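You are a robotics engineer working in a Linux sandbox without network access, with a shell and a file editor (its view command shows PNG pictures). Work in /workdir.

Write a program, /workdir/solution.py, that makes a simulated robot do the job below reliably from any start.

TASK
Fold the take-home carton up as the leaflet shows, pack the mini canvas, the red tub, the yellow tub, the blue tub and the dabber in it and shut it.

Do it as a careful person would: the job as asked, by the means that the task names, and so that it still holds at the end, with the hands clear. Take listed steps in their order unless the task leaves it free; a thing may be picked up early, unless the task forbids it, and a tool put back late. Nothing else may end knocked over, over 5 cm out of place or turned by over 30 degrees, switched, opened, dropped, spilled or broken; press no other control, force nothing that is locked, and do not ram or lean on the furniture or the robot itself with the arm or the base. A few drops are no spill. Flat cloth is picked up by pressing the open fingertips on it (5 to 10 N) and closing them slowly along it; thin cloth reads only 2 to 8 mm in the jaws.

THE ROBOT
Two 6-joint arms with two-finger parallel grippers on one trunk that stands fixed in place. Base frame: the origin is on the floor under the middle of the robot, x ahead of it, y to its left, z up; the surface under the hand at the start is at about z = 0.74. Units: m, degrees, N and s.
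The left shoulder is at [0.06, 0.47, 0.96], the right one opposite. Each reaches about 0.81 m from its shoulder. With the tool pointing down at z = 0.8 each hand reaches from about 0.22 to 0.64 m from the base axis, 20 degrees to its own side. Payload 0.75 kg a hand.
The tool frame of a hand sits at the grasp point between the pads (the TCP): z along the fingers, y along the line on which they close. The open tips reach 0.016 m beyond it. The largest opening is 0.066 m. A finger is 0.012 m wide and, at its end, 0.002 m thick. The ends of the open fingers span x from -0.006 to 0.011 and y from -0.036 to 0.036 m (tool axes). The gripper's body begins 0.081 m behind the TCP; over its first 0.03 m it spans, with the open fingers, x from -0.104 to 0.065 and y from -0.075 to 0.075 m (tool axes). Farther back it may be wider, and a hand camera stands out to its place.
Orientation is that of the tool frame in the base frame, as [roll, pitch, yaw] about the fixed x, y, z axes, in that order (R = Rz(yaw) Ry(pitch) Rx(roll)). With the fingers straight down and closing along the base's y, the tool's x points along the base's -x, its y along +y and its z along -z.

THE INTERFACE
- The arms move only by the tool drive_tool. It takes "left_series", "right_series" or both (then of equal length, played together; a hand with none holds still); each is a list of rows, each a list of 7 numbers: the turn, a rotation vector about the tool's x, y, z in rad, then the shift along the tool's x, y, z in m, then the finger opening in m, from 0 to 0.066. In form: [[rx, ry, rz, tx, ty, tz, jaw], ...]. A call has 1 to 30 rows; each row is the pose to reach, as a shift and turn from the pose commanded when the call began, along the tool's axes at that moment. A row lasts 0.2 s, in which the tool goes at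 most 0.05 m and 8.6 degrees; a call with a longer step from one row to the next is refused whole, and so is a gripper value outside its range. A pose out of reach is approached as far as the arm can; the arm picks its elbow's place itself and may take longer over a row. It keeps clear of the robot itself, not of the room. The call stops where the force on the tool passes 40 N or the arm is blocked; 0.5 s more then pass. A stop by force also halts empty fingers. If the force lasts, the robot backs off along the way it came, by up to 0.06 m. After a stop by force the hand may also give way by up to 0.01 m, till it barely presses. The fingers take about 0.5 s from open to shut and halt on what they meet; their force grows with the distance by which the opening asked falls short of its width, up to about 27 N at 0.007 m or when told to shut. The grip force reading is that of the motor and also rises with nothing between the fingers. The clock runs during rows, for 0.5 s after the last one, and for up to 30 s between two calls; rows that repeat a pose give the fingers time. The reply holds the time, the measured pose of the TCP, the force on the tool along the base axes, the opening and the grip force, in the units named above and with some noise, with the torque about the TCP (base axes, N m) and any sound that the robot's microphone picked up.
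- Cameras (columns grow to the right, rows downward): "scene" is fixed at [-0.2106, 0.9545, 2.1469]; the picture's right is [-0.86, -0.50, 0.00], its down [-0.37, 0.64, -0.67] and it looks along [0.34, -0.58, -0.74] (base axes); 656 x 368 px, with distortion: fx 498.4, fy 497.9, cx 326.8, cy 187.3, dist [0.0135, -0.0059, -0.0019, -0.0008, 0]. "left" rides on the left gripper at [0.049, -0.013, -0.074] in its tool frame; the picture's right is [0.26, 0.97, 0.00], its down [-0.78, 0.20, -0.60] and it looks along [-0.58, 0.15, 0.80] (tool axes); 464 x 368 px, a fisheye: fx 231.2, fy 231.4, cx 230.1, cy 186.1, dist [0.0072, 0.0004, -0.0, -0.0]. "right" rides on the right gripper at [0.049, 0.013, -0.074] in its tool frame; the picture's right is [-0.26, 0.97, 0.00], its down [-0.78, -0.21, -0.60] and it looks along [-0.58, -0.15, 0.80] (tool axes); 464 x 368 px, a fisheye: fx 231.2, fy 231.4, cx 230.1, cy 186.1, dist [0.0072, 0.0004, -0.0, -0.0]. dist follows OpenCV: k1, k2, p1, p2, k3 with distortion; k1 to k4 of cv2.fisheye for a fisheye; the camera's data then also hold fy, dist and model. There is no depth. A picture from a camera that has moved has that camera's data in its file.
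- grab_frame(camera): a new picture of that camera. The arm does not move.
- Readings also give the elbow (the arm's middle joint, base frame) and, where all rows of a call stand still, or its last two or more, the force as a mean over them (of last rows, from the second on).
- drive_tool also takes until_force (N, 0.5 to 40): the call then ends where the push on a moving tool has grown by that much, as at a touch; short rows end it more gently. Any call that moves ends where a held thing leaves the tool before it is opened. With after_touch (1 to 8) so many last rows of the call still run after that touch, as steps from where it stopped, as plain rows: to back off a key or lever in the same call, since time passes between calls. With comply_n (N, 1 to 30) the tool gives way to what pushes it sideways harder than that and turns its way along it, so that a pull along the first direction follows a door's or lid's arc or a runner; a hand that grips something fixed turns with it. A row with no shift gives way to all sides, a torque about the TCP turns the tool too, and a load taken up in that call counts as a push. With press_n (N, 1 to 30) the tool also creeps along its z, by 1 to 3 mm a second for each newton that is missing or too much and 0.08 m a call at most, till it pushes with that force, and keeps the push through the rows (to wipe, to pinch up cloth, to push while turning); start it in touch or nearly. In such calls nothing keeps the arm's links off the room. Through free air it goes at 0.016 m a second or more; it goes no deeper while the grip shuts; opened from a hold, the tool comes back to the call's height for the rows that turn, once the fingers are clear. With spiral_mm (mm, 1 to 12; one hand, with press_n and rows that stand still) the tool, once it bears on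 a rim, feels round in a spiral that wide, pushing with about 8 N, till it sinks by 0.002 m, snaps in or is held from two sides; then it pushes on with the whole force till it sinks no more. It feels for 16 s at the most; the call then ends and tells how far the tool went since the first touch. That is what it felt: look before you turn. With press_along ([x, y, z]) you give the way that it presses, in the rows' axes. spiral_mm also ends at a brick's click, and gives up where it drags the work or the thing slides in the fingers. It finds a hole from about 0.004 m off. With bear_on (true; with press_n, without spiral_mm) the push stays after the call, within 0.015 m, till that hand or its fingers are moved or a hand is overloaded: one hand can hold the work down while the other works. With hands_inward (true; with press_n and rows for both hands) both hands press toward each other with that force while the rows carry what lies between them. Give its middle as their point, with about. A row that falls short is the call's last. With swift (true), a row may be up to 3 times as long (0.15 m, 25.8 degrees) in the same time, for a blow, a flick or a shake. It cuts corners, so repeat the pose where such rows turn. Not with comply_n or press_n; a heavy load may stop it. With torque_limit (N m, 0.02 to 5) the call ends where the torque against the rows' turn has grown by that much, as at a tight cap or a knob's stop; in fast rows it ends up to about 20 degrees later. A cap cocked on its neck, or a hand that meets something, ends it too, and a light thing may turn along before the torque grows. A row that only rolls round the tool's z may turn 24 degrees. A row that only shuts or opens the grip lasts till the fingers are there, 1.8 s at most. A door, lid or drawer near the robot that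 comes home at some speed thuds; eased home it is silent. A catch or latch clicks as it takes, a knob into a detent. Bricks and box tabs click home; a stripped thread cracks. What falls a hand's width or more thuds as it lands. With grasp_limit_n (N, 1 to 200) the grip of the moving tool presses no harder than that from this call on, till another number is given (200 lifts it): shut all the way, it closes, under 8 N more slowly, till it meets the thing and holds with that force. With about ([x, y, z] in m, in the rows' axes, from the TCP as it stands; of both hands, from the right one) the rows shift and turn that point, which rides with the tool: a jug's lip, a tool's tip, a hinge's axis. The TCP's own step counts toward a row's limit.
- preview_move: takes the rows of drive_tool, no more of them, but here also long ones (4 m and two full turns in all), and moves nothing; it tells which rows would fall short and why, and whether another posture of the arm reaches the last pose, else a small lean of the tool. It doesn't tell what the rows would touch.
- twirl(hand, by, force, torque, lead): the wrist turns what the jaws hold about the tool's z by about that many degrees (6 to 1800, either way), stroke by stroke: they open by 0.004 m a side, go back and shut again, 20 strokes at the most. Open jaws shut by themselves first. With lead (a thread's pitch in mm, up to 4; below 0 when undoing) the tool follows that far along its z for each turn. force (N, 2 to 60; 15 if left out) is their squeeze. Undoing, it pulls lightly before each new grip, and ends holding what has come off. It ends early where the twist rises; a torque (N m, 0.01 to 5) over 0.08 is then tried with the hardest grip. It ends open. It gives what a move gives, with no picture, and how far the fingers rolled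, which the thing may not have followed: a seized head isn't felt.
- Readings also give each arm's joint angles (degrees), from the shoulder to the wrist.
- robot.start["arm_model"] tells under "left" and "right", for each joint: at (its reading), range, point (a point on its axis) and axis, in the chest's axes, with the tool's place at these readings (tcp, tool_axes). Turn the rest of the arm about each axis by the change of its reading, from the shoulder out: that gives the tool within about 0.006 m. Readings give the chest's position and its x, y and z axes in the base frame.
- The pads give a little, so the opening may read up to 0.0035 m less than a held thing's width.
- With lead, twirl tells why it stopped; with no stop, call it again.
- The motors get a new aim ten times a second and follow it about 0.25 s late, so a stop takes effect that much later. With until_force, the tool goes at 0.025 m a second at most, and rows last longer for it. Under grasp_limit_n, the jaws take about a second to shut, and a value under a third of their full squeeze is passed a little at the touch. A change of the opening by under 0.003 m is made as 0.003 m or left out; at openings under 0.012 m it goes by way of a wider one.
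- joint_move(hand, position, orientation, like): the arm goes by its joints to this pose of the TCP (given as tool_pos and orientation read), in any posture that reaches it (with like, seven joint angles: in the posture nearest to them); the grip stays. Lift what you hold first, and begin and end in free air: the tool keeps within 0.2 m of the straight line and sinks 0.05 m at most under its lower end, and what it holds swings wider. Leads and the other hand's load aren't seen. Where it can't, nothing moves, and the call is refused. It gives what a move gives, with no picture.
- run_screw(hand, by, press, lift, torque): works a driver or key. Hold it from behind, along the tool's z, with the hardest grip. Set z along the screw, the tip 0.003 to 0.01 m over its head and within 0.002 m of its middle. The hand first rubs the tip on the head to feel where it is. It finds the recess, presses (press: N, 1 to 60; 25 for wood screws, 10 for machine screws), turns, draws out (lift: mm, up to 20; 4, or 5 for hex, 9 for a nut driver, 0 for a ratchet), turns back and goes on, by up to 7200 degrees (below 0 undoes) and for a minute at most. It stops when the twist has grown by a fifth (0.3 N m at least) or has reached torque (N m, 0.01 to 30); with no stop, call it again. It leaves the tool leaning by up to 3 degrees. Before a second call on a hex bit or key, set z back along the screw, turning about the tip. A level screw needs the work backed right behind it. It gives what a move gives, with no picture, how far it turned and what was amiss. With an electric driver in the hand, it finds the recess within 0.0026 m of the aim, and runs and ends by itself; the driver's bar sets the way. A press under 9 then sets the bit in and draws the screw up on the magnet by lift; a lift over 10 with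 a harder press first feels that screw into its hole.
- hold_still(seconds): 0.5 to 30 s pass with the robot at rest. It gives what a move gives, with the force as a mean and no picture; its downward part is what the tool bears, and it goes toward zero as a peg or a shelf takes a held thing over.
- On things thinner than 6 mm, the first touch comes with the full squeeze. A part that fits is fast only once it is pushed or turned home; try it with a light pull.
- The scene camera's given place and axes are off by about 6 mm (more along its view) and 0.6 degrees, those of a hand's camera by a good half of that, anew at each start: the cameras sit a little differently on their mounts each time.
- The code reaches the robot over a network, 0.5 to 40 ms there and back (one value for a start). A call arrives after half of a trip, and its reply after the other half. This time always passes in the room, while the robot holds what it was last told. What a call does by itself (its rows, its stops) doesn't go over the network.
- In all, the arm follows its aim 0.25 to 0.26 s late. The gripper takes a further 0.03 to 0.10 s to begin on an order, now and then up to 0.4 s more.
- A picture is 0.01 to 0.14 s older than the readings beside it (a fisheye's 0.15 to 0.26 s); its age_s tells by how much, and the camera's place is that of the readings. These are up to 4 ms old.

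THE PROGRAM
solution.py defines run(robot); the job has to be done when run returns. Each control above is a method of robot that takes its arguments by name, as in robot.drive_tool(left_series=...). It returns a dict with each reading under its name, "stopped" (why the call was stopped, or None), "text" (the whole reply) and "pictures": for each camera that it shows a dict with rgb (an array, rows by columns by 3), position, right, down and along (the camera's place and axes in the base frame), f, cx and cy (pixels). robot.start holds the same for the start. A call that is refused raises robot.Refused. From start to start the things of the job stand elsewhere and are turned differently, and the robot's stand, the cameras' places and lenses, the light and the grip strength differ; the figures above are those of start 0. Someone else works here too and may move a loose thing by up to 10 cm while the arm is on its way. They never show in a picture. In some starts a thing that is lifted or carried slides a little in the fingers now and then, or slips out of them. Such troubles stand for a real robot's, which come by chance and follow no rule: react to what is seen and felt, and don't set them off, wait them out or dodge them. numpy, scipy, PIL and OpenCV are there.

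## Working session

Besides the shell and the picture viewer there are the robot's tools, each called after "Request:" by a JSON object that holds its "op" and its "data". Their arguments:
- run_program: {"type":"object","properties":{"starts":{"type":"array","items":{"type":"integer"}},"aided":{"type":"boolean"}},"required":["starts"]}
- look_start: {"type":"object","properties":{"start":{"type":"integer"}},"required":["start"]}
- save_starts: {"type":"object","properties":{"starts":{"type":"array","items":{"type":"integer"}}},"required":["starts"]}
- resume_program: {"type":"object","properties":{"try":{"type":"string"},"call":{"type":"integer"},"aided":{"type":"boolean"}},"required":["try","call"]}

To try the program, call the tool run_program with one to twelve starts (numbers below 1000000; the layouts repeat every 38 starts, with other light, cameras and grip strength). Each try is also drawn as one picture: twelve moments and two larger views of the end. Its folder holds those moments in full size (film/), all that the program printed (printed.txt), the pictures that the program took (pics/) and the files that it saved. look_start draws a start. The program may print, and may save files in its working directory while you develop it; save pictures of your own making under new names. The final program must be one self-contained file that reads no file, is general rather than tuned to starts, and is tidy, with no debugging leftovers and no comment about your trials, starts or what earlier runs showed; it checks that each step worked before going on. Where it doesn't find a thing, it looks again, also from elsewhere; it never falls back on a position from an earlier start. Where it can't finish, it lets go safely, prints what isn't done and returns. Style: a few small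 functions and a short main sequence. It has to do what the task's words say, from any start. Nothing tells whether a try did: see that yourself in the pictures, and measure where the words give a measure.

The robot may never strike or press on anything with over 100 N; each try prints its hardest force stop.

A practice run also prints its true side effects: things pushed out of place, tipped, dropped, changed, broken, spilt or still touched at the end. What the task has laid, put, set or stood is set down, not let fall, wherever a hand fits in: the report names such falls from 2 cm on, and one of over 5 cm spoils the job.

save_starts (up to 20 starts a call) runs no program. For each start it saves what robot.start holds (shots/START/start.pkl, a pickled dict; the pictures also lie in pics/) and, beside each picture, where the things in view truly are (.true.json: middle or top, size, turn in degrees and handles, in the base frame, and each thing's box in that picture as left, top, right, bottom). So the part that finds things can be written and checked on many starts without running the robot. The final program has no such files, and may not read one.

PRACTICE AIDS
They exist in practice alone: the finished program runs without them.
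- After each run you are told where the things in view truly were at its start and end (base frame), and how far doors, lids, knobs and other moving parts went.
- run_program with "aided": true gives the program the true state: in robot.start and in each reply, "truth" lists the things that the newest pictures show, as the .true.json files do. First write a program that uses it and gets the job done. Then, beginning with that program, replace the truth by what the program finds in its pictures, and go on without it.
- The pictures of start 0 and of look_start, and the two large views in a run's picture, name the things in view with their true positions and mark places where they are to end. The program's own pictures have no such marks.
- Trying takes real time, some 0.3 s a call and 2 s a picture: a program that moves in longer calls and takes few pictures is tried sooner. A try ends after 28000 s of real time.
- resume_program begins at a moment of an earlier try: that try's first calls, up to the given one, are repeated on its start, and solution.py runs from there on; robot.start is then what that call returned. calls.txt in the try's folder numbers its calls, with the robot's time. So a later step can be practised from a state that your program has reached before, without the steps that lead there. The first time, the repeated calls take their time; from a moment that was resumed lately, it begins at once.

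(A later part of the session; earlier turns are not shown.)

Request:
{"op": "run_program", "data": {"starts": [20,21,22,23,24,25,26,27,28,29,30,31], "aided": true}}

```text
start 20: the program ran to its end; ended at 842 s after 654 calls; force stops 0; side effects: none; picture: runs/058_start20/film.png
truly, at the start (base frame, m): take-home carton middle [0.429, -0.052, 0.741], turned -5.0 degrees; mini canvas middle [0.413, -0.37, 0.754], turned 53.0 degrees; take-home carton inside top [0.429, -0.05, 0.743], turned -5.0 degrees; red tub middle [0.611, 0.451, 0.756], turned 101.0 degrees; yellow tub middle [0.54, 0.437, 0.756], turned 141.0 degrees; blue tub middle [0.469, 0.423, 0.756], turned -179.0 degrees; dabber middle [0.502, -0.443, 0.754], turned 143.0 degrees; take-home carton left lid wing middle [0.346, 0.196, 0.741], turned to 0.0 degrees (shut 90.0, open 0.0); take-home carton lid middle [0.451, 0.183, 0.741], turned to 0.0 degrees (shut 90.0, open 0.0); take-home carton left side middle [0.314, -0.041, 0.741], turned to 0.0 degrees (shut 90.0, open 0.0); take-home carton left back ear middle [0.325, 0.078, 0.741], turned to 0.0 degrees (shut 90.0, open 0.0); take-home carton left front ear middle [0.303, -0.163, 0.741], turned to -0.0 degrees (shut 90.0, open 0.0); take-home carton lid flap middle [0.461, 0.294, 0.741], turned to 0.0 degrees (shut 90.0, open 0.0); take-home carton back wall middle [0.44, 0.068, 0.741], turned to -0.0 degrees (shut 90.0, open 0.0); take-home carton front wall middle [0.418, -0.172, 0.741], turned to -0.0 degrees (shut 90.0, open 0.0); take-home carton wall top middle [0.416, -0.199, 0.741], turned to -0.0 degrees (shut 90.0, open 0.0)
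truly, at the end (base frame, m): take-home carton inside top [0.376, -0.083, 0.743], turned 3.0 degrees; take-home carton wall top middle [0.381, -0.178, 0.79], turned to 82.1 degrees (shut 90.0, open 0.0); take-home carton front wall middle [0.382, -0.182, 0.766], turned to 89.5 degrees (shut 90.0, open 0.0); take-home carton inner wall middle [0.381, -0.175, 0.767], turned to 97.0 degrees (shut 90.0, open 0.0); canvas board middle [0.454, -0.402, 0.749], turned 53.0 degrees; take-home carton left side middle [0.285, -0.09, 0.766], turned to 89.5 degrees (shut 90.0, open 0.0); take-home carton left lid wing middle [0.29, -0.086, 0.767], turned to 94.1 degrees (shut 90.0, open 0.0); take-home carton lid middle [0.376, -0.079, 0.786], turned to 93.4 degrees (shut 90.0, open 0.0); tub board middle [0.534, 0.428, 0.749], turned 101.0 degrees; take-home carton right side middle [0.468, -0.08, 0.766], turned to 89.5 degrees (shut 90.0, open 0.0); take-home carton left back ear middle [0.306, 0.004, 0.766], turned to 91.2 degrees (shut 90.0, open 0.0); take-home carton back wall middle [0.37, 0.012, 0.766], turned to 88.7 degrees (shut 90.0, open 0.0)
truly, parts that move: take-home carton left lid wing turns from 90 (shut) to 0 (open) degrees: 0 at the start, 0 to 172 on the way, 94.1 at the end; take-home carton lid turns from 90 (shut) to 0 (open) degrees: 0 at the start, -2 to 93.4 on the way, 93.4 at the end; take-home carton left side turns from 90 (shut) to 0 (open) degrees: 0 at the start, 0 to 140.9 on the way, 89.5 at the end; take-home carton left back ear turns from 90 (shut) to 0 (open) degrees: 0 at the start, -13.2 to 172 on the way, 91.2 at the end; take-home carton left front ear turns from 90 (shut) to 0 (open) degrees: -0 at the start, -13.2 to 137 on the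 way, 89.6 at the end; take-home carton lid flap turns from 90 (shut) to 0 (open) degrees: 0 at the start, 0 to 121.5 on the way, 86.6 at the end; take-home carton back wall turns from 90 (shut) to 0 (open) degrees: -0 at the start, -0.6 to 90.8 on the way, 88.7 at the end; take-home carton front wall turns from 90 (shut) to 0 (open) degrees: -0 at the start, -0.1 to 91 on the way, 89.5 at the end

start 21: the program ran to its end; ended at 952 s after 767 calls; force stops 0; side effects: none; picture: runs/058_start21/film.png
truly, at the start (base frame, m): take-home carton middle [0.452, -0.026, 0.741], turned 20.0 degrees; mini canvas middle [0.459, -0.328, 0.754], turned 89.0 degrees; take-home carton inside top [0.451, -0.025, 0.743], turned 20.0 degrees; red tub middle [0.628, 0.44, 0.756], turned 90.0 degrees; yellow tub middle [0.556, 0.44, 0.756], turned 130.0 degrees; blue tub middle [0.484, 0.44, 0.756], turned 170.0 degrees; dabber middle [0.574, -0.336, 0.754], turned 179.0 degrees; take-home carton lid middle [0.37, 0.195, 0.741], turned to -0.0 degrees (shut 90.0, open 0.0); take-home carton lid flap middle [0.332, 0.3, 0.741], turned to 0.0 degrees (shut 90.0, open 0.0); take-home carton right lid wing middle [0.468, 0.235, 0.741], turned to 0.0 degrees (shut 90.0, open 0.0); take-home carton left lid wing middle [0.27, 0.162, 0.741], turned to 0.0 degrees (shut 90.0, open 0.0); take-home carton left side middle [0.343, -0.066, 0.741], turned to 0.0 degrees (shut 90.0, open 0.0); take-home carton back wall middle [0.41, 0.087, 0.741], turned to -0.0 degrees (shut 90.0, open 0.0); take-home carton left front ear middle [0.386, -0.181, 0.741], turned to -0.0 degrees (shut 90.0, open 0.0); take-home carton right back ear middle [0.519, 0.126, 0.741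], turned to 0.0 degrees (shut 90.0, open 0.0); take-home carton left back ear middle [0.302, 0.047, 0.741], turned to 0.0 degrees (shut 90.0, open 0.0)
truly, at the end (base frame, m): take-home carton inside top [0.411, -0.101, 0.743], turned 0.0 degrees; take-home carton wall top middle [0.411, -0.196, 0.79], turned to 81.1 degrees (shut 90.0, open 0.0); take-home carton front wall middle [0.411, -0.199, 0.766], turned to 89.5 degrees (shut 90.0, open 0.0); take-home carton inner wall middle [0.411, -0.192, 0.767], turned to 97.9 degrees (shut 90.0, open 0.0); canvas board middle [0.518, -0.332, 0.749], turned 90.0 degrees; take-home carton left side middle [0.319, -0.103, 0.766], turned to 89.5 degrees (shut 90.0, open 0.0); take-home carton left lid wing middle [0.326, -0.098, 0.768], turned to 95.3 degrees (shut 90.0, open 0.0); take-home carton lid middle [0.411, -0.095, 0.787], turned to 94.1 degrees (shut 90.0, open 0.0); tub board middle [0.548, 0.432, 0.749], turned 90.0 degrees; take-home carton right side middle [0.503, -0.102, 0.766], turned to 89.5 degrees (shut 90.0, open 0.0); take-home carton left back ear middle [0.346, -0.009, 0.766], turned to 89.4 degrees (shut 90.0, open 0.0); take-home carton back wall middle [0.41, -0.005, 0.766], turned to 87.5 degrees (shut 90.0, open 0.0)
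truly, parts that move: take-home carton lid turns from 90 (shut) to 0 (open) degrees: -0 at the start, -0.2 to 94.1 on the way, 94.1 at the end; take-home carton lid flap turns from 90 (shut) to 0 (open) degrees: 0 at the start, 0 to 120.3 on the way, 85.6 at the end; take-home carton right lid wing turns from 90 (shut) to 0 (open) degrees: 0 at the start, 0 to 172 on the way, 94.1 at the end; take-home carton left lid wing turns from 90 (shut) to 0 (open) degrees: 0 at the start, -0.3 to 172 on the way, 95.3 at the end; take-home carton left side turns from 90 (shut) to 0 (open) degrees: 0 at the start, -0.3 to 140.7 on the way, 89.5 at the end; take-home carton back wall turns from 90 (shut) to 0 (open) degrees: -0 at the start, -0.3 to 90.8 on the way, 87.5 at the end; take-home carton left front ear turns from 90 (shut) to 0 (open) degrees: -0 at the start, -12.9 to 138 on the way, 89.6 at the end; take-home carton right back ear turns from 90 (shut) to 0 (open) degrees: 0 at the start, -14.8 to 172 on the way, 89.5 at the end

start 22: the program ran to its end; ended at 885 s after 685 calls; force stops 0; side effects: none; picture: runs/058_start22/film.png
truly, at the start (base frame, m): take-home carton middle [0.404, -0.064, 0.741], turned 19.0 degrees; mini canvas middle [0.486, -0.349, 0.754], turned -74.0 degrees; take-home carton inside top [0.403, -0.062, 0.743], turned 19.0 degrees; red tub middle [0.47, 0.486, 0.756], turned -145.0 degrees; yellow tub middle [0.511, 0.427, 0.756], turned -105.0 degrees; blue tub middle [0.552, 0.368, 0.756], turned -65.0 degrees; dabber middle [0.374, -0.376, 0.754], turned 16.0 degrees; take-home carton left side middle [0.295, -0.102, 0.741], turned to 0.0 degrees (shut 90.0, open 0.0); take-home carton lid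 middle [0.326, 0.159, 0.741], turned to -0.0 degrees (shut 90.0, open 0.0); take-home carton right lid wing middle [0.425, 0.197, 0.741], turned to 0.0 degrees (shut 90.0, open 0.0); take-home carton left front ear middle [0.335, -0.217, 0.741], turned to -0.0 degrees (shut 90.0, open 0.0); take-home carton lid flap middle [0.289, 0.264, 0.741], turned to 0.0 degrees (shut 90.0, open 0.0); take-home carton front wall middle [0.444, -0.178, 0.741], turned to -0.0 degrees (shut 90.0, open 0.0); take-home carton left back ear middle [0.255, 0.012, 0.741], turned to 0.0 degrees (shut 90.0, open 0.0); take-home carton back wall middle [0.364, 0.05, 0.741], turned to -0.0 degrees (shut 90.0, open 0.0); take-home carton wall top middle [0.453, -0.204, 0.741], turned to -0.0 degrees (shut 90.0, open 0.0)
truly, at the end (base frame, m): take-home carton middle [0.37, -0.078, 0.741], turned 3.0 degrees; take-home carton inside top [0.37, -0.076, 0.743], turned 3.0 degrees; canvas board middle [0.432, -0.365, 0.749], turned -74.0 degrees; take-home carton wall top middle [0.374, -0.171, 0.79], turned to 86.8 degrees (shut 90.0, open 0.0); take-home carton front wall middle [0.374, -0.175, 0.766], turned to 89.4 degrees (shut 90.0, open 0.0); take-home carton inner wall middle [0.374, -0.168, 0.766], turned to 92.4 degrees (shut 90.0, open 0.0); tub board middle [0.522, 0.425, 0.749], turned -145.0 degrees; take-home carton left side middle [0.278, -0.082, 0.766], turned to 89.6 degrees (shut 90.0, open 0.0); take-home carton lid middle [0.369, -0.071, 0.786], turned to 94.5 degrees (shut 90.0, open 0.0); take-home carton left lid wing middle [0.284, -0.077, 0.767], turned to 95.5 degrees (shut 90.0, open 0.0); take-home carton right side middle [0.461, -0.074, 0.766], turned to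 89.6 degrees (shut 90.0, open 0.0); take-home carton back wall middle [0.365, 0.02, 0.766], turned to 87.5 degrees (shut 90.0, open 0.0); take-home carton left back ear middle [0.301, 0.013, 0.766], turned to 89.6 degrees (shut 90.0, open 0.0)
truly, parts that move: take-home carton left side turns from 90 (shut) to 0 (open) degrees: 0 at the start, 0 to 141.4 on the way, 89.6 at the end; take-home carton lid turns from 90 (shut) to 0 (open) degrees: -0 at the start, -2 to 94.5 on the way, 94.5 at the end; take-home carton right lid wing turns from 90 (shut) to 0 (open) degrees: 0 at the start, 0 to 172 on the way, 95.9 at the end; take-home carton left front ear turns from 90 (shut) to 0 (open) degrees: -0 at the start, -14.3 to 134.6 on the way, 89.6 at the end; take-home carton lid flap turns from 90 (shut) to 0 (open) degrees: 0 at the start, 0 to 119.7 on the way, 85.1 at the end; take-home carton front wall turns from 90 (shut) to 0 (open) degrees: -0 at the start, -0 to 92.3 on the way, 89.4 at the end; take-home carton left back ear turns from 90 (shut) to 0 (open) degrees: 0 at the start, -14.2 to 172 on the way, 89.6 at the end; take-home carton back wall turns from 90 (shut) to 0 (open) degrees: -0 at the start, -0.9 to 90.8 on the way, 87.5 at the end

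start 23: the program ran to its end; ended at 1258 s after 909 calls; force stops 4, the hardest at 40 N; side effects: none; picture: runs/058_start23/film.png
truly, at the start (base frame, m): take-home carton middle [0.453, -0.007, 0.741], turned -7.0 degrees; mini canvas middle [0.618, -0.324, 0.754], turned -107.0 degrees; take-home carton inside top [0.453, -0.006, 0.743], turned -7.0 degrees; red tub middle [0.546, 0.577, 0.756], turned 175.0 degrees; yellow tub middle [0.54, 0.505, 0.756], turned -145.0 degrees; blue tub middle [0.534, 0.434, 0.756], turned -105.0 degrees; dabber middle [0.51, -0.286, 0.754], turned -17.0 degrees; take-home carton left front ear middle [0.324, -0.115, 0.741], turned to -0.0 degrees (shut 90.0, open 0.0); take-home carton left side middle [0.338, 0.006, 0.741], turned to 0.0 degrees (shut 90.0, open 0.0); take-home carton front wall middle [0.439, -0.127, 0.741], turned to -0.0 degrees (shut 90.0, open 0.0); take-home carton wall top middle [0.435, -0.154, 0.741], turned to -0.0 degrees (shut 90.0, open 0.0); take-home carton inner wall middle [0.432, -0.181, 0.741], turned to 0.0 degrees (shut 90.0, open 0.0); take-home carton left lid wing middle [0.376, 0.243, 0.741], turned to 0.0 degrees (shut 90.0, open 0.0); take-home carton left back ear middle [0.353, 0.126, 0.741], turned to 0.0 degrees (shut 90.0, open 0.0); take-home carton right front ear middle [0.553, -0.143, 0.741], turned to -0.0 degrees (shut 90.0, open 0.0); take-home carton lid middle [0.481, 0.227, 0.741], turned to 0.0 degrees (shut 90.0, open 0.0)
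truly, at the end (base frame, m): take-home carton middle [0.382, -0.082, 0.741], turned -2.0 degrees; mini canvas middle [0.625, -0.332, 0.754], turned -104.0 degrees; take-home carton inside top [0.382, -0.081, 0.743], turned -2.0 degrees; red tub middle [0.546, 0.577, 0.756], turned 175.0 degrees; yellow tub middle [0.54, 0.505, 0.756], turned -145.0 degrees; blue tub middle [0.534, 0.434, 0.756], turned -105.0 degrees; dabber middle [0.515, -0.299, 0.754], turned -14.0 degrees; take-home carton lid flap middle [0.391, 0.258, 0.766], turned to 44.0 degrees (shut 90.0, open 0.0); take-home carton wall top middle [0.38, -0.176, 0.79], turned to 80.4 degrees (shut 90.0, open 0.0); take-home carton left front ear middle [0.317, -0.174, 0.766], turned to 89.6 degrees (shut 90.0, open 0.0); take-home carton left lid wing middle [0.303, 0.158, 0.768], turned to 94.5 degrees (shut 90.0, open 0.0); take-home carton front wall middle [0.379, -0.179, 0.766], turned to 89.5 degrees (shut 90.0, open 0.0); take-home carton inner wall middle [0.38, -0.172, 0.767], turned to 98.6 degrees (shut 90.0, open 0.0); take-home carton lid middle [0.388, 0.153, 0.749], turned to -3.5 degrees (shut 90.0, open 0.0); take-home carton right lid wing middle [0.473, 0.154, 0.768], turned to 96.0 degrees (shut 90.0, open 0.0); take-home carton left side middle [0.29, -0.08, 0.766], turned to 88.7 degrees (shut 90.0, open 0.0)
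truly, parts that move: take-home carton left front ear turns from 90 (shut) to 0 (open) degrees: -0 at the start, -9.5 to 143.1 on the way, 89.6 at the end; take-home carton left side turns from 90 (shut) to 0 (open) degrees: 0 at the start, -0.1 to 139.1 on the way, 88.7 at the end; take-home carton front wall turns from 90 (shut) to 0 (open) degrees: -0 at the start, -0.1 to 91.6 on the way, 89.5 at the end; take-home carton wall top turns from 90 (shut) to 0 (open) degrees: -0 at the start, -0 to 100.2 on the way, 80.4 at the end; take-home carton inner wall turns from 90 (shut) to 0 (open) degrees: 0 at the start, 0 to 109.1 on the way, 98.6 at the end; take-home carton left lid wing turns from 90 (shut) to 0 (open) degrees: 0 at the start, -0.8 to 172 on the way, 94.5 at the end; take-home carton left back ear turns from 90 (shut) to 0 (open) degrees: 0 at the start, -9.5 to 172 on the way, 95.7 at the end; take-home carton right front ear turns from 90 (shut) to 0 (open) degrees: -0 at the start, -11.3 to 135.9 on the way, 89.6 at the end

start 24: the program ran to its end; ended at 1066 s after 822 calls; force stops 6, the hardest at 41 N; side effects: none; picture: runs/058_start24/film.png
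truly, at the start (base frame, m): take-home carton middle [0.41, -0.134, 0.741], turned -1.0 degrees; mini canvas middle [0.522, -0.41, 0.754], turned -72.0 degrees; take-home carton inside top [0.41, -0.132, 0.743], turned -1.0 degrees; red tub middle [0.449, 0.459, 0.756], turned 145.0 degrees; yellow tub middle [0.408, 0.4, 0.756], turned -175.0 degrees; blue tub middle [0.366, 0.342, 0.756], turned -135.0 degrees; dabber middle [0.411, -0.441, 0.754], turned 18.0 degrees; take-home carton left side middle [0.294, -0.131, 0.741], turned to 0.0 degrees (shut 90.0, open 0.0); take-home carton left lid wing middle [0.31, 0.108, 0.741], turned to 0.0 degrees (shut 90.0, open 0.0); take-home carton left front ear middle [0.291, -0.254, 0.741], turned to -0.0 degrees (shut 90.0, open 0.0); take-home carton front wall middle [0.407, -0.255, 0.741], turned to -0.0 degrees (shut 90.0, open 0.0); take-home carton left back ear middle [0.297, -0.011, 0.741], turned to 0.0 degrees (shut 90.0, open 0.0); take-home carton wall top middle [0.406, -0.282, 0.741], turned to -0.0 degrees (shut 90.0, open 0.0); take-home carton lid middle [0.415, 0.102, 0.741], turned to 0.0 degrees (shut 90.0, open 0.0); take-home carton inner wall middle [0.406, -0.309, 0.741], turned to 0.0 degrees (shut 90.0, open 0.0); take-home carton back wall middle [0.413, -0.013, 0.741], turned to -0.0 degrees (shut 90.0, open 0.0)
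truly, at the end (base frame, m): take-home carton middle [0.376, -0.091, 0.741], turned 3.0 degrees; take-home carton inside top [0.376, -0.089, 0.743], turned 3.0 degrees; tub board middle [0.409, 0.389, 0.749], turned 145.0 degrees; take-home carton wall top middle [0.381, -0.184, 0.79], turned to 84.9 degrees (shut 90.0, open 0.0); take-home carton front wall middle [0.381, -0.187, 0.766], turned to 89.4 degrees (shut 90.0, open 0.0); take-home carton inner wall middle [0.381, -0.18, 0.766], turned to 94.2 degrees (shut 90.0, open 0.0); canvas board middle [0.473, -0.406, 0.749], turned -70.0 degrees; take-home carton left side middle [0.284, -0.095, 0.766], turned to 89.6 degrees (shut 90.0, open 0.0); take-home carton left lid wing middle [0.291, -0.09, 0.767], turned to 94.9 degrees (shut 90.0, open 0.0); take-home carton lid middle [0.376, -0.084, 0.786], turned to 94.5 degrees (shut 90.0, open 0.0); take-home carton right side middle [0.468, -0.086, 0.766], turned to 89.6 degrees (shut 90.0, open 0.0); take-home carton back wall middle [0.371, 0.007, 0.766], turned to 87.5 degrees (shut 90.0, open 0.0); take-home carton left back ear middle [0.307, -0.001, 0.766], turned to 89.9 degrees (shut 90.0, open 0.0)
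truly, parts that move: take-home carton left side turns from 90 (shut) to 0 (open) degrees: 0 at the start, 0 to 143 on the way, 89.6 at the end; take-home carton left lid wing turns from 90 (shut) to 0 (open) degrees: 0 at the start, 0 to 172 on the way, 94.9 at the end; take-home carton left front ear turns from 90 (shut) to 0 (open) degrees: -0 at the start, -19 to 134.6 on the way, 89.6 at the end; take-home carton front wall turns from 90 (shut) to 0 (open) degrees: -0 at the start, -0 to 93.9 on the way, 89.4 at the end; take-home carton left back ear turns from 90 (shut) to 0 (open) degrees: 0 at the start, -18.9 to 172 on the way, 89.9 at the end; take-home carton wall top turns from 90 (shut) to 0 (open) degrees: -0 at the start, -0 to 107 on the way, 84.9 at the end; take-home carton lid turns from 90 (shut) to 0 (open) degrees: 0 at the start, -1.6 to 94.5 on the way, 94.5 at the end; take-home carton inner wall turns from 90 (shut) to 0 (open) degrees: 0 at the start, -1.5 to 107.7 on the way, 94.2 at the end

start 25: the program ran to its end; ended at 1237 s after 1032 calls; force stops 0; side effects: none; picture: runs/058_start25/film.png
truly, at the start (base frame, m): take-home carton middle [0.485, -0.055, 0.741], turned 27.0 degrees; mini canvas middle [0.571, -0.366, 0.754], turned -96.0 degrees; take-home carton inside top [0.484, -0.053, 0.743], turned 27.0 degrees; red tub middle [0.496, 0.365, 0.756], turned -35.0 degrees; yellow tub middle [0.537, 0.425, 0.756], turned 5.0 degrees; blue tub middle [0.578, 0.484, 0.756], turned 45.0 degrees; dabber middle [0.457, -0.348, 0.754], turned -6.0 degrees; take-home carton left side middle [0.382, -0.107, 0.741], turned to 0.0 degrees (shut 90.0, open 0.0); take-home carton left back ear middle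 [0.328, 0.001, 0.741], turned to 0.0 degrees (shut 90.0, open 0.0); take-home carton left front ear middle [0.437, -0.216, 0.741], turned to -0.0 degrees (shut 90.0, open 0.0); take-home carton lid flap middle [0.329, 0.255, 0.741], turned to 0.0 degrees (shut 90.0, open 0.0); take-home carton lid middle [0.379, 0.156, 0.741], turned to 0.0 degrees (shut 90.0, open 0.0); take-home carton right lid wing middle [0.472, 0.207, 0.741], turned to 0.0 degrees (shut 90.0, open 0.0); take-home carton back wall middle [0.431, 0.053, 0.741], turned to -0.0 degrees (shut 90.0, open 0.0); take-home carton left lid wing middle [0.283, 0.111, 0.741], turned to 0.0 degrees (shut 90.0, open 0.0); take-home carton front wall middle [0.54, -0.163, 0.741], turned to -0.0 degrees (shut 90.0, open 0.0)
truly, at the end (base frame, m): take-home carton middle [0.371, -0.082, 0.741], turned -16.0 degrees; mini canvas middle [0.311, -0.11, 0.751], turned -15.0 degrees; take-home carton inside top [0.371, -0.08, 0.743], turned -16.0 degrees; red tub middle [0.37, -0.058, 0.753], turned 177.0 degrees; yellow tub middle [0.32, -0.026, 0.753], turned 27.0 degrees; blue tub middle [0.425, -0.054, 0.753], turned -50.0 degrees; dabber middle [0.405, -0.134, 0.751], turned 68.0 degrees; take-home carton wall top middle [0.345, -0.172, 0.79], turned to 87.7 degrees (shut 90.0, open 0.0); take-home carton front wall middle [0.344, -0.175, 0.766], turned to 89.4 degrees (shut 90.0, open 0.0); take-home carton inner wall middle [0.346, -0.168, 0.766], turned to 91.5 degrees (shut 90.0, open 0.0); canvas board middle [0.511, -0.365, 0.749], turned -94.0 degrees; tub board middle [0.535, 0.436, 0.749], turned -35.0 degrees; take-home carton right side middle [0.459, -0.107, 0.766], turned to 89.1 degrees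 (shut 90.0, open 0.0); take-home carton lid flap middle [0.387, -0.025, 0.971], turned to -6.5 degrees (shut 90.0, open 0.0); take-home carton left side middle [0.282, -0.057, 0.766], turned to 89.0 degrees (shut 90.0, open 0.0); take-home carton left lid wing middle [0.305, 0.016, 0.863], turned to 80.4 degrees (shut 90.0, open 0.0)
truly, parts that move: take-home carton left side turns from 90 (shut) to 0 (open) degrees: 0 at the start, 0 to 141.6 on the way, 89 at the end; take-home carton left back ear turns from 90 (shut) to 0 (open) degrees: 0 at the start, -14.7 to 172 on the way, 96.2 at the end; take-home carton left front ear turns from 90 (shut) to 0 (open) degrees: -0 at the start, -14.7 to 138.4 on the way, 89.6 at the end; take-home carton lid flap turns from 90 (shut) to 0 (open) degrees: 0 at the start, -52.7 to 122.1 on the way, -6.5 at the end; take-home carton lid turns from 90 (shut) to 0 (open) degrees: 0 at the start, -2.1 to 93.5 on the way, 56.8 at the end; take-home carton right lid wing turns from 90 (shut) to 0 (open) degrees: 0 at the start, -0.1 to 172 on the way, 84.9 at the end; take-home carton back wall turns from 90 (shut) to 0 (open) degrees: -0 at the start, -0.5 to 91 on the way, 52.9 at the end; take-home carton left lid wing turns from 90 (shut) to 0 (open) degrees: 0 at the start, 0 to 172 on the way, 80.4 at the end

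start 26: the program ran to its end; ended at 1037 s after 819 calls; force stops 4, the hardest at 40 N; side effects: none; picture: runs/058_start26/film.png
truly, at the start (base frame, m): take-home carton middle [0.457, -0.094, 0.741], turned -8.0 degrees; mini canvas middle [0.471, -0.387, 0.754], turned -104.0 degrees; take-home carton inside top [0.457, -0.093, 0.743], turned -8.0 degrees; red tub middle [0.431, 0.367, 0.756], turned -32.0 degrees; yellow tub middle [0.47, 0.428, 0.756], turned 8.0 degrees; blue tub middle [0.508, 0.489, 0.756], turned 48.0 degrees; dabber middle [0.36, -0.355, 0.754], turned -14.0 degrees; take-home carton left side middle [0.343, -0.078, 0.741], turned to 0.0 degrees (shut 90.0, open 0.0); take-home carton left front ear middle [0.326, -0.2, 0.741], turned to -0.0 degrees (shut 90.0, open 0.0); take-home carton front wall middle [0.44, -0.214, 0.741], turned to -0.0 degrees (shut 90.0, open 0.0); take-home carton left back ear middle [0.36, 0.041, 0.741], turned to 0.0 degrees (shut 90.0, open 0.0); take-home carton wall top middle [0.436, -0.241, 0.741], turned to -0.0 degrees (shut 90.0, open 0.0); take-home carton inner wall middle [0.433, -0.268, 0.741], turned to 0.0 degrees (shut 90.0, open 0.0); take-home carton back wall middle [0.474, 0.025, 0.741], turned to -0.0 degrees (shut 90.0, open 0.0); take-home carton left lid wing middle [0.386, 0.157, 0.741], turned to 0.0 degrees (shut 90.0, open 0.0); take-home carton right side middle [0.572, -0.111, 0.741], turned to 0.0 degrees (shut 90.0, open 0.0)
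truly, at the end (base frame, m): take-home carton inside top [0.422, -0.082, 0.743], turned 0.0 degrees; canvas board middle [0.412, -0.373, 0.749], turned -104.0 degrees; take-home carton left front ear middle [0.36, -0.177, 0.766], turned to 89.6 degrees (shut 90.0, open 0.0); take-home carton wall top middle [0.422, -0.177, 0.79], turned to 82.2 degrees (shut 90.0, open 0.0); take-home carton front wall middle [0.422, -0.18, 0.766], turned to 89.5 degrees (shut 90.0, open 0.0); take-home carton inner wall middle [0.422, -0.173, 0.767], turned to 96.9 degrees (shut 90.0, open 0.0); tub board middle [0.467, 0.439, 0.749], turned -32.0 degrees; take-home carton left side middle [0.33, -0.084, 0.766], turned to 89.6 degrees (shut 90.0, open 0.0); take-home carton left lid wing middle [0.337, -0.079, 0.767], turned to 95.5 degrees (shut 90.0, open 0.0); take-home carton lid middle [0.422, -0.076, 0.786], turned to 94.5 degrees (shut 90.0, open 0.0); take-home carton right side middle [0.514, -0.083, 0.766], turned to 89.6 degrees (shut 90.0, open 0.0); take-home carton left back ear middle [0.357, 0.01, 0.766], turned to 89.5 degrees (shut 90.0, open 0.0); take-home carton back wall middle [0.422, 0.014, 0.766], turned to 87.5 degrees (shut 90.0, open 0.0)
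truly, parts that move: take-home carton left side turns from 90 (shut) to 0 (open) degrees: 0 at the start, 0 to 139.9 on the way, 89.6 at the end; take-home carton left front ear turns from 90 (shut) to 0 (open) degrees: -0 at the start, -11.2 to 136.8 on the way, 89.6 at the end; take-home carton front wall turns from 90 (shut) to 0 (open) degrees: -0 at the start, -0 to 92.7 on the way, 89.5 at the end; take-home carton left back ear turns from 90 (shut) to 0 (open) degrees: 0 at the start, -11.2 to 172 on the way, 89.5 at the end; take-home carton wall top turns from 90 (shut) to 0 (open) degrees: -0 at the start, -0 to 102.7 on the way, 82.2 at the end; take-home carton inner wall turns from 90 (shut) to 0 (open) degrees: 0 at the start, 0 to 101.4 on the way, 96.9 at the end; take-home carton back wall turns from 90 (shut) to 0 (open) degrees: -0 at the start, -1 to 90.8 on the way, 87.5 at the end; take-home carton left lid wing turns from 90 (shut) to 0 (open) degrees: 0 at the start, 0 to 172 on the way, 95.5 at the end

start 27: the program ran to its end; ended at 873 s after 681 calls; force stops 0; side effects: none; picture: runs/058_start27/film.png
truly, at the start (base frame, m): take-home carton middle [0.366, -0.195, 0.741], turned -4.0 degrees; mini canvas middle [0.503, -0.476, 0.754], turned -76.0 degrees; take-home carton inside top [0.367, -0.193, 0.743], turned -4.0 degrees; red tub middle [0.413, 0.407, 0.756], turned -148.0 degrees; yellow tub middle [0.451, 0.346, 0.756], turned -108.0 degrees; blue tub middle [0.49, 0.285, 0.756], turned -68.0 degrees; dabber middle [0.39, -0.5, 0.754], turned 14.0 degrees; take-home carton right front ear middle [0.473, -0.325, 0.741], turned to -0.0 degrees (shut 90.0, open 0.0); take-home carton front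 wall middle [0.358, -0.315, 0.741], turned to -0.0 degrees (shut 90.0, open 0.0); take-home carton wall top middle [0.356, -0.343, 0.741], turned to -0.0 degrees (shut 90.0, open 0.0); take-home carton right side middle [0.482, -0.203, 0.741], turned to 0.0 degrees (shut 90.0, open 0.0); take-home carton inner wall middle [0.354, -0.369, 0.741], turned to 0.0 degrees (shut 90.0, open 0.0); take-home carton lid middle [0.383, 0.041, 0.741], turned to 0.0 degrees (shut 90.0, open 0.0); take-home carton left lid wing middle [0.278, 0.052, 0.741], turned to 0.0 degrees (shut 90.0, open 0.0); take-home carton lid flap middle [0.391, 0.152, 0.741], turned to 0.0 degrees (shut 90.0, open 0.0); canvas board middle [0.445, -0.491, 0.749], turned -76.0 degrees
truly, at the end (base frame, m): take-home carton middle [0.364, -0.087, 0.741], turned 0.0 degrees; take-home carton inside top [0.364, -0.085, 0.743], turned 0.0 degrees; take-home carton wall top middle [0.363, -0.18, 0.79], turned to 83.7 degrees (shut 90.0, open 0.0); take-home carton front wall middle [0.363, -0.184, 0.766], turned to 89.4 degrees (shut 90.0, open 0.0); take-home carton inner wall middle [0.363, -0.176, 0.767], turned to 95.4 degrees (shut 90.0, open 0.0); tub board middle [0.462, 0.343, 0.749], turned -148.0 degrees; canvas board middle [0.445, -0.491, 0.749], turned -76.0 degrees; take-home carton lid middle [0.364, -0.08, 0.786], turned to 94.5 degrees (shut 90.0, open 0.0); take-home carton left side middle [0.272, -0.086, 0.766], turned to 89.5 degrees (shut 90.0, open 0.0); take-home carton left lid wing middle [0.278, -0.082, 0.767], turned to 94.2 degrees (shut 90.0, open 0.0); take-home carton right side middle [0.456, -0.087, 0.766], turned to 89.7 degrees (shut 90.0, open 0.0); take-home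 carton back wall middle [0.365, 0.011, 0.766], turned to 87.6 degrees (shut 90.0, open 0.0); take-home carton left back ear middle [0.3, 0.007, 0.766], turned to 89.5 degrees (shut 90.0, open 0.0); carton leaflet middle [0.719, -0.149, 0.873], turned -97.0 degrees
truly, parts that move: take-home carton right front ear turns from 90 (shut) to 0 (open) degrees: -0 at the start, -65.2 to 136.8 on the way, 89.6 at the end; take-home carton front wall turns from 90 (shut) to 0 (open) degrees: -0 at the start, -0 to 90.8 on the way, 89.4 at the end; take-home carton wall top turns from 90 (shut) to 0 (open) degrees: -0 at the start, -0 to 102.2 on the way, 83.7 at the end; take-home carton right side turns from 90 (shut) to 0 (open) degrees: 0 at the start, 0 to 156.9 on the way, 89.7 at the end; take-home carton inner wall turns from 90 (shut) to 0 (open) degrees: 0 at the start, 0 to 99.2 on the way, 95.4 at the end; take-home carton lid turns from 90 (shut) to 0 (open) degrees: 0 at the start, -1 to 94.5 on the way, 94.5 at the end; take-home carton left lid wing turns from 90 (shut) to 0 (open) degrees: 0 at the start, 0 to 172 on the way, 94.2 at the end; take-home carton lid flap turns from 90 (shut) to 0 (open) degrees: 0 at the start, 0 to 119.1 on the way, 85.3 at the end

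start 28: the program ran to its end; ended at 994 s after 752 calls; force stops 1, the hardest at 40 N; side effects: none; picture: runs/058_start28/film.png
truly, at the start (base frame, m): take-home carton middle [0.491, -0.017, 0.741], turned -10.0 degrees; mini canvas middle [0.537, -0.352, 0.754], turned -14.0 degrees; take-home carton inside top [0.491, -0.015, 0.743], turned -10.0 degrees; red tub middle [0.44, 0.443, 0.756], turned -104.0 degrees; yellow tub middle [0.51, 0.426, 0.756], turned -64.0 degrees; blue tub middle [0.58, 0.409, 0.756], turned -24.0 degrees; dabber middle [0.504, -0.462, 0.754], turned 76.0 degrees; take-home carton left front ear middle [0.355, -0.116, 0.741], turned to -0.0 degrees (shut 90.0, open 0.0); take-home carton left side middle [0.377, 0.004, 0.741], turned to 0.0 degrees (shut 90.0, open 0.0); take-home carton left back ear middle [0.399, 0.122, 0.741], turned to 0.0 degrees (shut 90.0, open 0.0); take-home carton left lid wing middle [0.43, 0.238, 0.741], turned to 0.0 degrees (shut 90.0, open 0.0); take-home carton front wall middle [0.469, -0.135, 0.741], turned to -0.0 degrees (shut 90.0, open 0.0); take-home carton wall top middle [0.464, -0.162, 0.741], turned to -0.0 degrees (shut 90.0, open 0.0); take-home carton inner wall middle [0.459, -0.189, 0.741], turned to 0.0 degrees (shut 90.0, open 0.0); take-home carton back wall middle [0.512, 0.102, 0.741], turned to -0.0 degrees (shut 90.0, open 0.0); take-home carton lid middle [0.533, 0.216, 0.741], turned to 0.0 degrees (shut 90.0, open 0.0)
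truly, at the end (base frame, m): take-home carton inside top [0.406, -0.082, 0.743], turned 14.0 degrees; take-home carton wall top middle [0.43, -0.175, 0.79], turned to 82.7 degrees (shut 90.0, open 0.0); take-home carton front wall middle [0.43, -0.178, 0.766], turned to 89.4 degrees (shut 90.0, open 0.0); take-home carton inner wall middle [0.429, -0.171, 0.767], turned to 96.4 degrees (shut 90.0, open 0.0); take-home carton left side middle [0.318, -0.106, 0.766], turned to 89.6 degrees (shut 90.0, open 0.0); take-home carton left lid wing middle [0.323, -0.101, 0.767], turned to 95.3 degrees (shut 90.0, open 0.0); canvas board middle [0.528, -0.411, 0.749], turned -17.0 degrees; tub board middle [0.52, 0.432, 0.749], turned -104.0 degrees; take-home carton lid middle [0.405, -0.077, 0.786], turned to 94.5 degrees (shut 90.0, open 0.0); take-home carton right side middle [0.495, -0.062, 0.766], turned to 89.6 degrees (shut 90.0, open 0.0); take-home carton back wall middle [0.383, 0.011, 0.766], turned to 87.5 degrees (shut 90.0, open 0.0)
truly, parts that move: take-home carton left front ear turns from 90 (shut) to 0 (open) degrees: -0 at the start, -14.4 to 143.3 on the way, 89.6 at the end; take-home carton left side turns from 90 (shut) to 0 (open) degrees: 0 at the start, -0.6 to 141.4 on the way, 89.6 at the end; take-home carton left back ear turns from 90 (shut) to 0 (open) degrees: 0 at the start, -14.3 to 172 on the way, 89.5 at the end; take-home carton left lid wing turns from 90 (shut) to 0 (open) degrees: 0 at the start, -0.6 to 172 on the way, 95.3 at the end; take-home carton front wall turns from 90 (shut) to 0 (open) degrees: -0 at the start, -0 to 94.4 on the way, 89.4 at the end; take-home carton wall top turns from 90 (shut) to 0 (open) degrees: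 -0 at the start, -0 to 110 on the way, 82.7 at the end; take-home carton inner wall turns from 90 (shut) to 0 (open) degrees: 0 at the start, -1.3 to 106.4 on the way, 96.4 at the end; take-home carton back wall turns from 90 (shut) to 0 (open) degrees: -0 at the start, -0.5 to 90.8 on the way, 87.5 at the end

start 29: the program ran to its end; ended at 898 s after 705 calls; force stops 0; side effects: none; picture: runs/058_start29/film.png
truly, at the start (base frame, m): take-home carton middle [0.459, -0.059, 0.741], turned 15.0 degrees; mini canvas middle [0.522, -0.391, 0.754], turned -103.0 degrees; take-home carton inside top [0.459, -0.057, 0.743], turned 15.0 degrees; red tub middle [0.554, 0.377, 0.756], turned 70.0 degrees; yellow tub middle [0.487, 0.402, 0.756], turned 110.0 degrees; blue tub middle [0.419, 0.426, 0.756], turned 150.0 degrees; dabber middle [0.411, -0.361, 0.754], turned -13.0 degrees; take-home carton lid middle [0.399, 0.169, 0.741], turned to 0.0 degrees (shut 90.0, open 0.0); take-home carton lid flap middle [0.371, 0.277, 0.741], turned to 0.0 degrees (shut 90.0, open 0.0); take-home carton left side middle [0.348, -0.089, 0.741], turned to 0.0 degrees (shut 90.0, open 0.0); take-home carton left lid wing middle [0.296, 0.146, 0.741], turned to 0.0 degrees (shut 90.0, open 0.0); take-home carton right lid wing middle [0.501, 0.199, 0.741], turned to 0.0 degrees (shut 90.0, open 0.0); take-home carton left front ear middle [0.379, -0.207, 0.741], turned to -0.0 degrees (shut 90.0, open 0.0); take-home carton back wall middle [0.429, 0.058, 0.741], turned to -0.0 degrees (shut 90.0, open 0.0); take-home carton left back ear middle [0.317, 0.028, 0.741], turned to 0.0 degrees (shut 90.0, open 0.0); take-home carton front wall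 middle [0.49, -0.176, 0.741], turned to -0.0 degrees (shut 90.0, open 0.0)
truly, at the end (base frame, m): take-home carton middle [0.388, -0.085, 0.741], turned -2.0 degrees; take-home carton inside top [0.388, -0.083, 0.743], turned -2.0 degrees; take-home carton wall top middle [0.384, -0.178, 0.79], turned to 80.7 degrees (shut 90.0, open 0.0); take-home carton left front ear middle [0.322, -0.176, 0.766], turned to 89.6 degrees (shut 90.0, open 0.0); take-home carton front wall middle [0.384, -0.182, 0.766], turned to 89.5 degrees (shut 90.0, open 0.0); take-home carton inner wall middle [0.384, -0.175, 0.767], turned to 98.3 degrees (shut 90.0, open 0.0); canvas board middle [0.463, -0.378, 0.749], turned -103.0 degrees; tub board middle [0.476, 0.397, 0.749], turned 70.0 degrees; take-home carton lid middle [0.388, -0.078, 0.786], turned to 94.5 degrees (shut 90.0, open 0.0); take-home carton left side middle [0.296, -0.082, 0.766], turned to 89.6 degrees (shut 90.0, open 0.0); take-home carton left lid wing middle [0.302, -0.077, 0.767], turned to 94.1 degrees (shut 90.0, open 0.0); take-home carton right side middle [0.479, -0.089, 0.766], turned to 89.6 degrees (shut 90.0, open 0.0); take-home carton left back ear middle [0.327, 0.011, 0.766], turned to 89.6 degrees (shut 90.0, open 0.0); take-home carton back wall middle [0.391, 0.013, 0.766], turned to 87.5 degrees (shut 90.0, open 0.0)
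truly, parts that move: take-home carton lid turns from 90 (shut) to 0 (open) degrees: 0 at the start, -2 to 94.5 on the way, 94.5 at the end; take-home carton lid flap turns from 90 (shut) to 0 (open) degrees: 0 at the start, 0 to 121.5 on the way, 85.2 at the end; take-home carton left side turns from 90 (shut) to 0 (open) degrees: 0 at the start, 0 to 141.2 on the way, 89.6 at the end; take-home carton left lid wing turns from 90 (shut) to 0 (open) degrees: 0 at the start, 0 to 172 on the way, 94.1 at the end; take-home carton right lid wing turns from 90 (shut) to 0 (open) degrees: 0 at the start, 0 to 172 on the way, 96.2 at the end; take-home carton left front ear turns from 90 (shut) to 0 (open) degrees: -0 at the start, -13.9 to 136.7 on the way, 89.6 at the end; take-home carton back wall turns from 90 (shut) to 0 (open) degrees: -0 at the start, -0.4 to 90.9 on the way, 87.5 at the end; take-home carton left back ear turns from 90 (shut) to 0 (open) degrees: 0 at the start, -13.8 to 172 on the way, 89.6 at the end

start 30: the program ran to its end; ended at 848 s after 667 calls; force stops 1, the hardest at 40 N; side effects: none; picture: runs/058_start30/film.png
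truly, at the start (base frame, m): take-home carton middle [0.386, -0.043, 0.741], turned -5.0 degrees; mini canvas middle [0.502, -0.42, 0.754], turned -55.0 degrees; take-home carton inside top [0.386, -0.041, 0.743], turned -5.0 degrees; red tub middle [0.538, 0.359, 0.756], turned 76.0 degrees; yellow tub middle [0.468, 0.377, 0.756], turned 116.0 degrees; blue tub middle [0.398, 0.395, 0.756], turned 156.0 degrees; dabber middle [0.405, -0.482, 0.754], turned 35.0 degrees; take-home carton front wall middle [0.374, -0.163, 0.741], turned to -0.0 degrees (shut 90.0, open 0.0); take-home carton lid middle [0.408, 0.193, 0.741], turned to 0.0 degrees (shut 90.0, open 0.0); take-home carton left front ear middle [0.259, -0.154, 0.741], turned to -0.0 degrees (shut 90.0, open 0.0); take-home carton wall top middle [0.372, -0.19, 0.741], turned to -0.0 degrees (shut 90.0, open 0.0); take-home carton left lid wing middle [0.303, 0.206, 0.741], turned to 0.0 degrees (shut 90.0, open 0.0); take-home carton inner wall middle [0.369, -0.217, 0.741], turned to 0.0 degrees (shut 90.0, open 0.0); take-home carton left side middle [0.27, -0.032, 0.741], turned to 0.0 degrees (shut 90.0, open 0.0); take-home carton lid flap middle [0.418, 0.303, 0.741], turned to 0.0 degrees (shut 90.0, open 0.0); take-home carton back wall middle [0.397, 0.078, 0.741], turned to -0.0 degrees (shut 90.0, open 0.0)
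truly, at the end (base frame, m): take-home carton inside top [0.386, -0.074, 0.743], turned 2.0 degrees; take-home carton wall top middle [0.389, -0.169, 0.79], turned to 81.5 degrees (shut 90.0, open 0.0); tub board middle [0.458, 0.371, 0.749], turned 76.0 degrees; take-home carton front wall middle [0.389, -0.173, 0.766], turned to 89.5 degrees (shut 90.0, open 0.0); take-home carton inner wall middle [0.389, -0.166, 0.767], turned to 97.5 degrees (shut 90.0, open 0.0); canvas board middle [0.454, -0.459, 0.749], turned -53.0 degrees; take-home carton left side middle [0.294, -0.079, 0.766], turned to 89.6 degrees (shut 90.0, open 0.0); take-home carton left lid wing middle [0.3, -0.074, 0.767], turned to 94.2 degrees (shut 90.0, open 0.0); take-home carton lid middle [0.386, -0.069, 0.786], turned to 94.5 degrees (shut 90.0, open 0.0); take-home carton right side middle [0.478, -0.073, 0.766], turned to 89.6 degrees (shut 90.0, open 0.0); take-home carton left back ear middle [0.318, 0.015, 0.766], turned to 89.5 degrees (shut 90.0, open 0.0); take-home carton back wall middle [0.383, 0.022, 0.766], turned to 87.5 degrees (shut 90.0, open 0.0)
truly, parts that move: take-home carton front wall turns from 90 (shut) to 0 (open) degrees: -0 at the start, -0 to 92.5 on the way, 89.5 at the end; take-home carton lid turns from 90 (shut) to 0 (open) degrees: 0 at the start, -0.9 to 94.7 on the way, 94.5 at the end; take-home carton left front ear turns from 90 (shut) to 0 (open) degrees: -0 at the start, -13 to 140.4 on the way, 89.6 at the end; take-home carton wall top turns from 90 (shut) to 0 (open) degrees: -0 at the start, -0.2 to 103.4 on the way, 81.5 at the end; take-home carton left lid wing turns from 90 (shut) to 0 (open) degrees: 0 at the start, 0 to 172 on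 the way, 94.2 at the end; take-home carton inner wall turns from 90 (shut) to 0 (open) degrees: 0 at the start, -0.1 to 105.9 on the way, 97.5 at the end; take-home carton left side turns from 90 (shut) to 0 (open) degrees: 0 at the start, 0 to 140.8 on the way, 89.6 at the end; take-home carton lid flap turns from 90 (shut) to 0 (open) degrees: 0 at the start, 0 to 119.8 on the way, 85.2 at the end

start 31: the program ran to its end; ended at 855 s after 666 calls; force stops 0; side effects: none; picture: runs/058_start31/film.png
truly, at the start (base frame, m): take-home carton middle [0.429, -0.099, 0.741], turned 9.0 degrees; mini canvas middle [0.341, -0.482, 0.754], turned 137.0 degrees; take-home carton inside top [0.429, -0.097, 0.743], turned 9.0 degrees; red tub middle [0.366, 0.455, 0.756], turned -146.0 degrees; yellow tub middle [0.406, 0.395, 0.756], turned -106.0 degrees; blue tub middle [0.446, 0.335, 0.756], turned -66.0 degrees; dabber middle [0.423, -0.401, 0.754], turned -133.0 degrees; take-home carton lid middle [0.391, 0.134, 0.741], turned to 0.0 degrees (shut 90.0, open 0.0); take-home carton left side middle [0.315, -0.118, 0.741], turned to 0.0 degrees (shut 90.0, open 0.0); take-home carton lid flap middle [0.373, 0.244, 0.741], turned to 0.0 degrees (shut 90.0, open 0.0); take-home carton left lid wing middle [0.286, 0.12, 0.741], turned to 0.0 degrees (shut 90.0, open 0.0); take-home carton right lid wing middle [0.495, 0.154, 0.741], turned to 0.0 degrees (shut 90.0, open 0.0); take-home carton back wall middle [0.409, 0.02, 0.741], turned to -0.0 degrees (shut 90.0, open 0.0); take-home carton left back ear middle [0.296, 0.001, 0.741], turned to 0.0 degrees (shut 90.0, open 0.0); take-home carton left front ear middle [0.334,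 -0.239, 0.741], turned to -0.0 degrees (shut 90.0, open 0.0); take-home carton right back ear middle [0.524, 0.038, 0.741], turned to 0.0 degrees (shut 90.0, open 0.0)
truly, at the end (base frame, m): take-home carton middle [0.364, -0.086, 0.741], turned -2.0 degrees; take-home carton inside top [0.364, -0.084, 0.743], turned -2.0 degrees; take-home carton wall top middle [0.361, -0.179, 0.79], turned to 82.4 degrees (shut 90.0, open 0.0); canvas board middle [0.382, -0.438, 0.749], turned 137.0 degrees; tub board middle [0.413, 0.412, 0.749], turned -146.0 degrees; take-home carton front wall middle [0.361, -0.183, 0.766], turned to 89.4 degrees (shut 90.0, open 0.0); take-home carton inner wall middle [0.361, -0.175, 0.767], turned to 96.7 degrees (shut 90.0, open 0.0); take-home carton lid middle [0.364, -0.079, 0.786], turned to 94.1 degrees (shut 90.0, open 0.0); take-home carton left side middle [0.272, -0.083, 0.766], turned to 89.5 degrees (shut 90.0, open 0.0); take-home carton left lid wing middle [0.278, -0.079, 0.767], turned to 94.3 degrees (shut 90.0, open 0.0); take-home carton right side middle [0.455, -0.088, 0.766], turned to 89.5 degrees (shut 90.0, open 0.0); take-home carton left back ear middle [0.302, 0.009, 0.766], turned to 90.1 degrees (shut 90.0, open 0.0); take-home carton back wall middle [0.366, 0.012, 0.766], turned to 87.9 degrees (shut 90.0, open 0.0)
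truly, parts that move: take-home carton lid turns from 90 (shut) to 0 (open) degrees: 0 at the start, -2 to 94.1 on the way, 94.1 at the end; take-home carton left side turns from 90 (shut) to 0 (open) degrees: 0 at the start, 0 to 140.8 on the way, 89.5 at the end; take-home carton lid flap turns from 90 (shut) to 0 (open) degrees: 0 at the start, 0 to 120.5 on the way, 85.7 at the end; take-home carton left lid wing turns from 90 (shut) to 0 (open) degrees: 0 at the start, 0 to 172 on the way, 94.3 at the end; take-home carton right lid wing turns from 90 (shut) to 0 (open) degrees: 0 at the start, 0 to 172 on the way, 95.6 at the end; take-home carton back wall turns from 90 (shut) to 0 (open) degrees: -0 at the start, -0.9 to 90.8 on the way, 87.9 at the end; take-home carton left back ear turns from 90 (shut) to 0 (open) degrees: 0 at the start, -13.1 to 172 on the way, 90.1 at the end; take-home carton left front ear turns from 90 (shut) to 0 (open) degrees: -0 at the start, -13.2 to 135.9 on the way, 89.6 at the end
```

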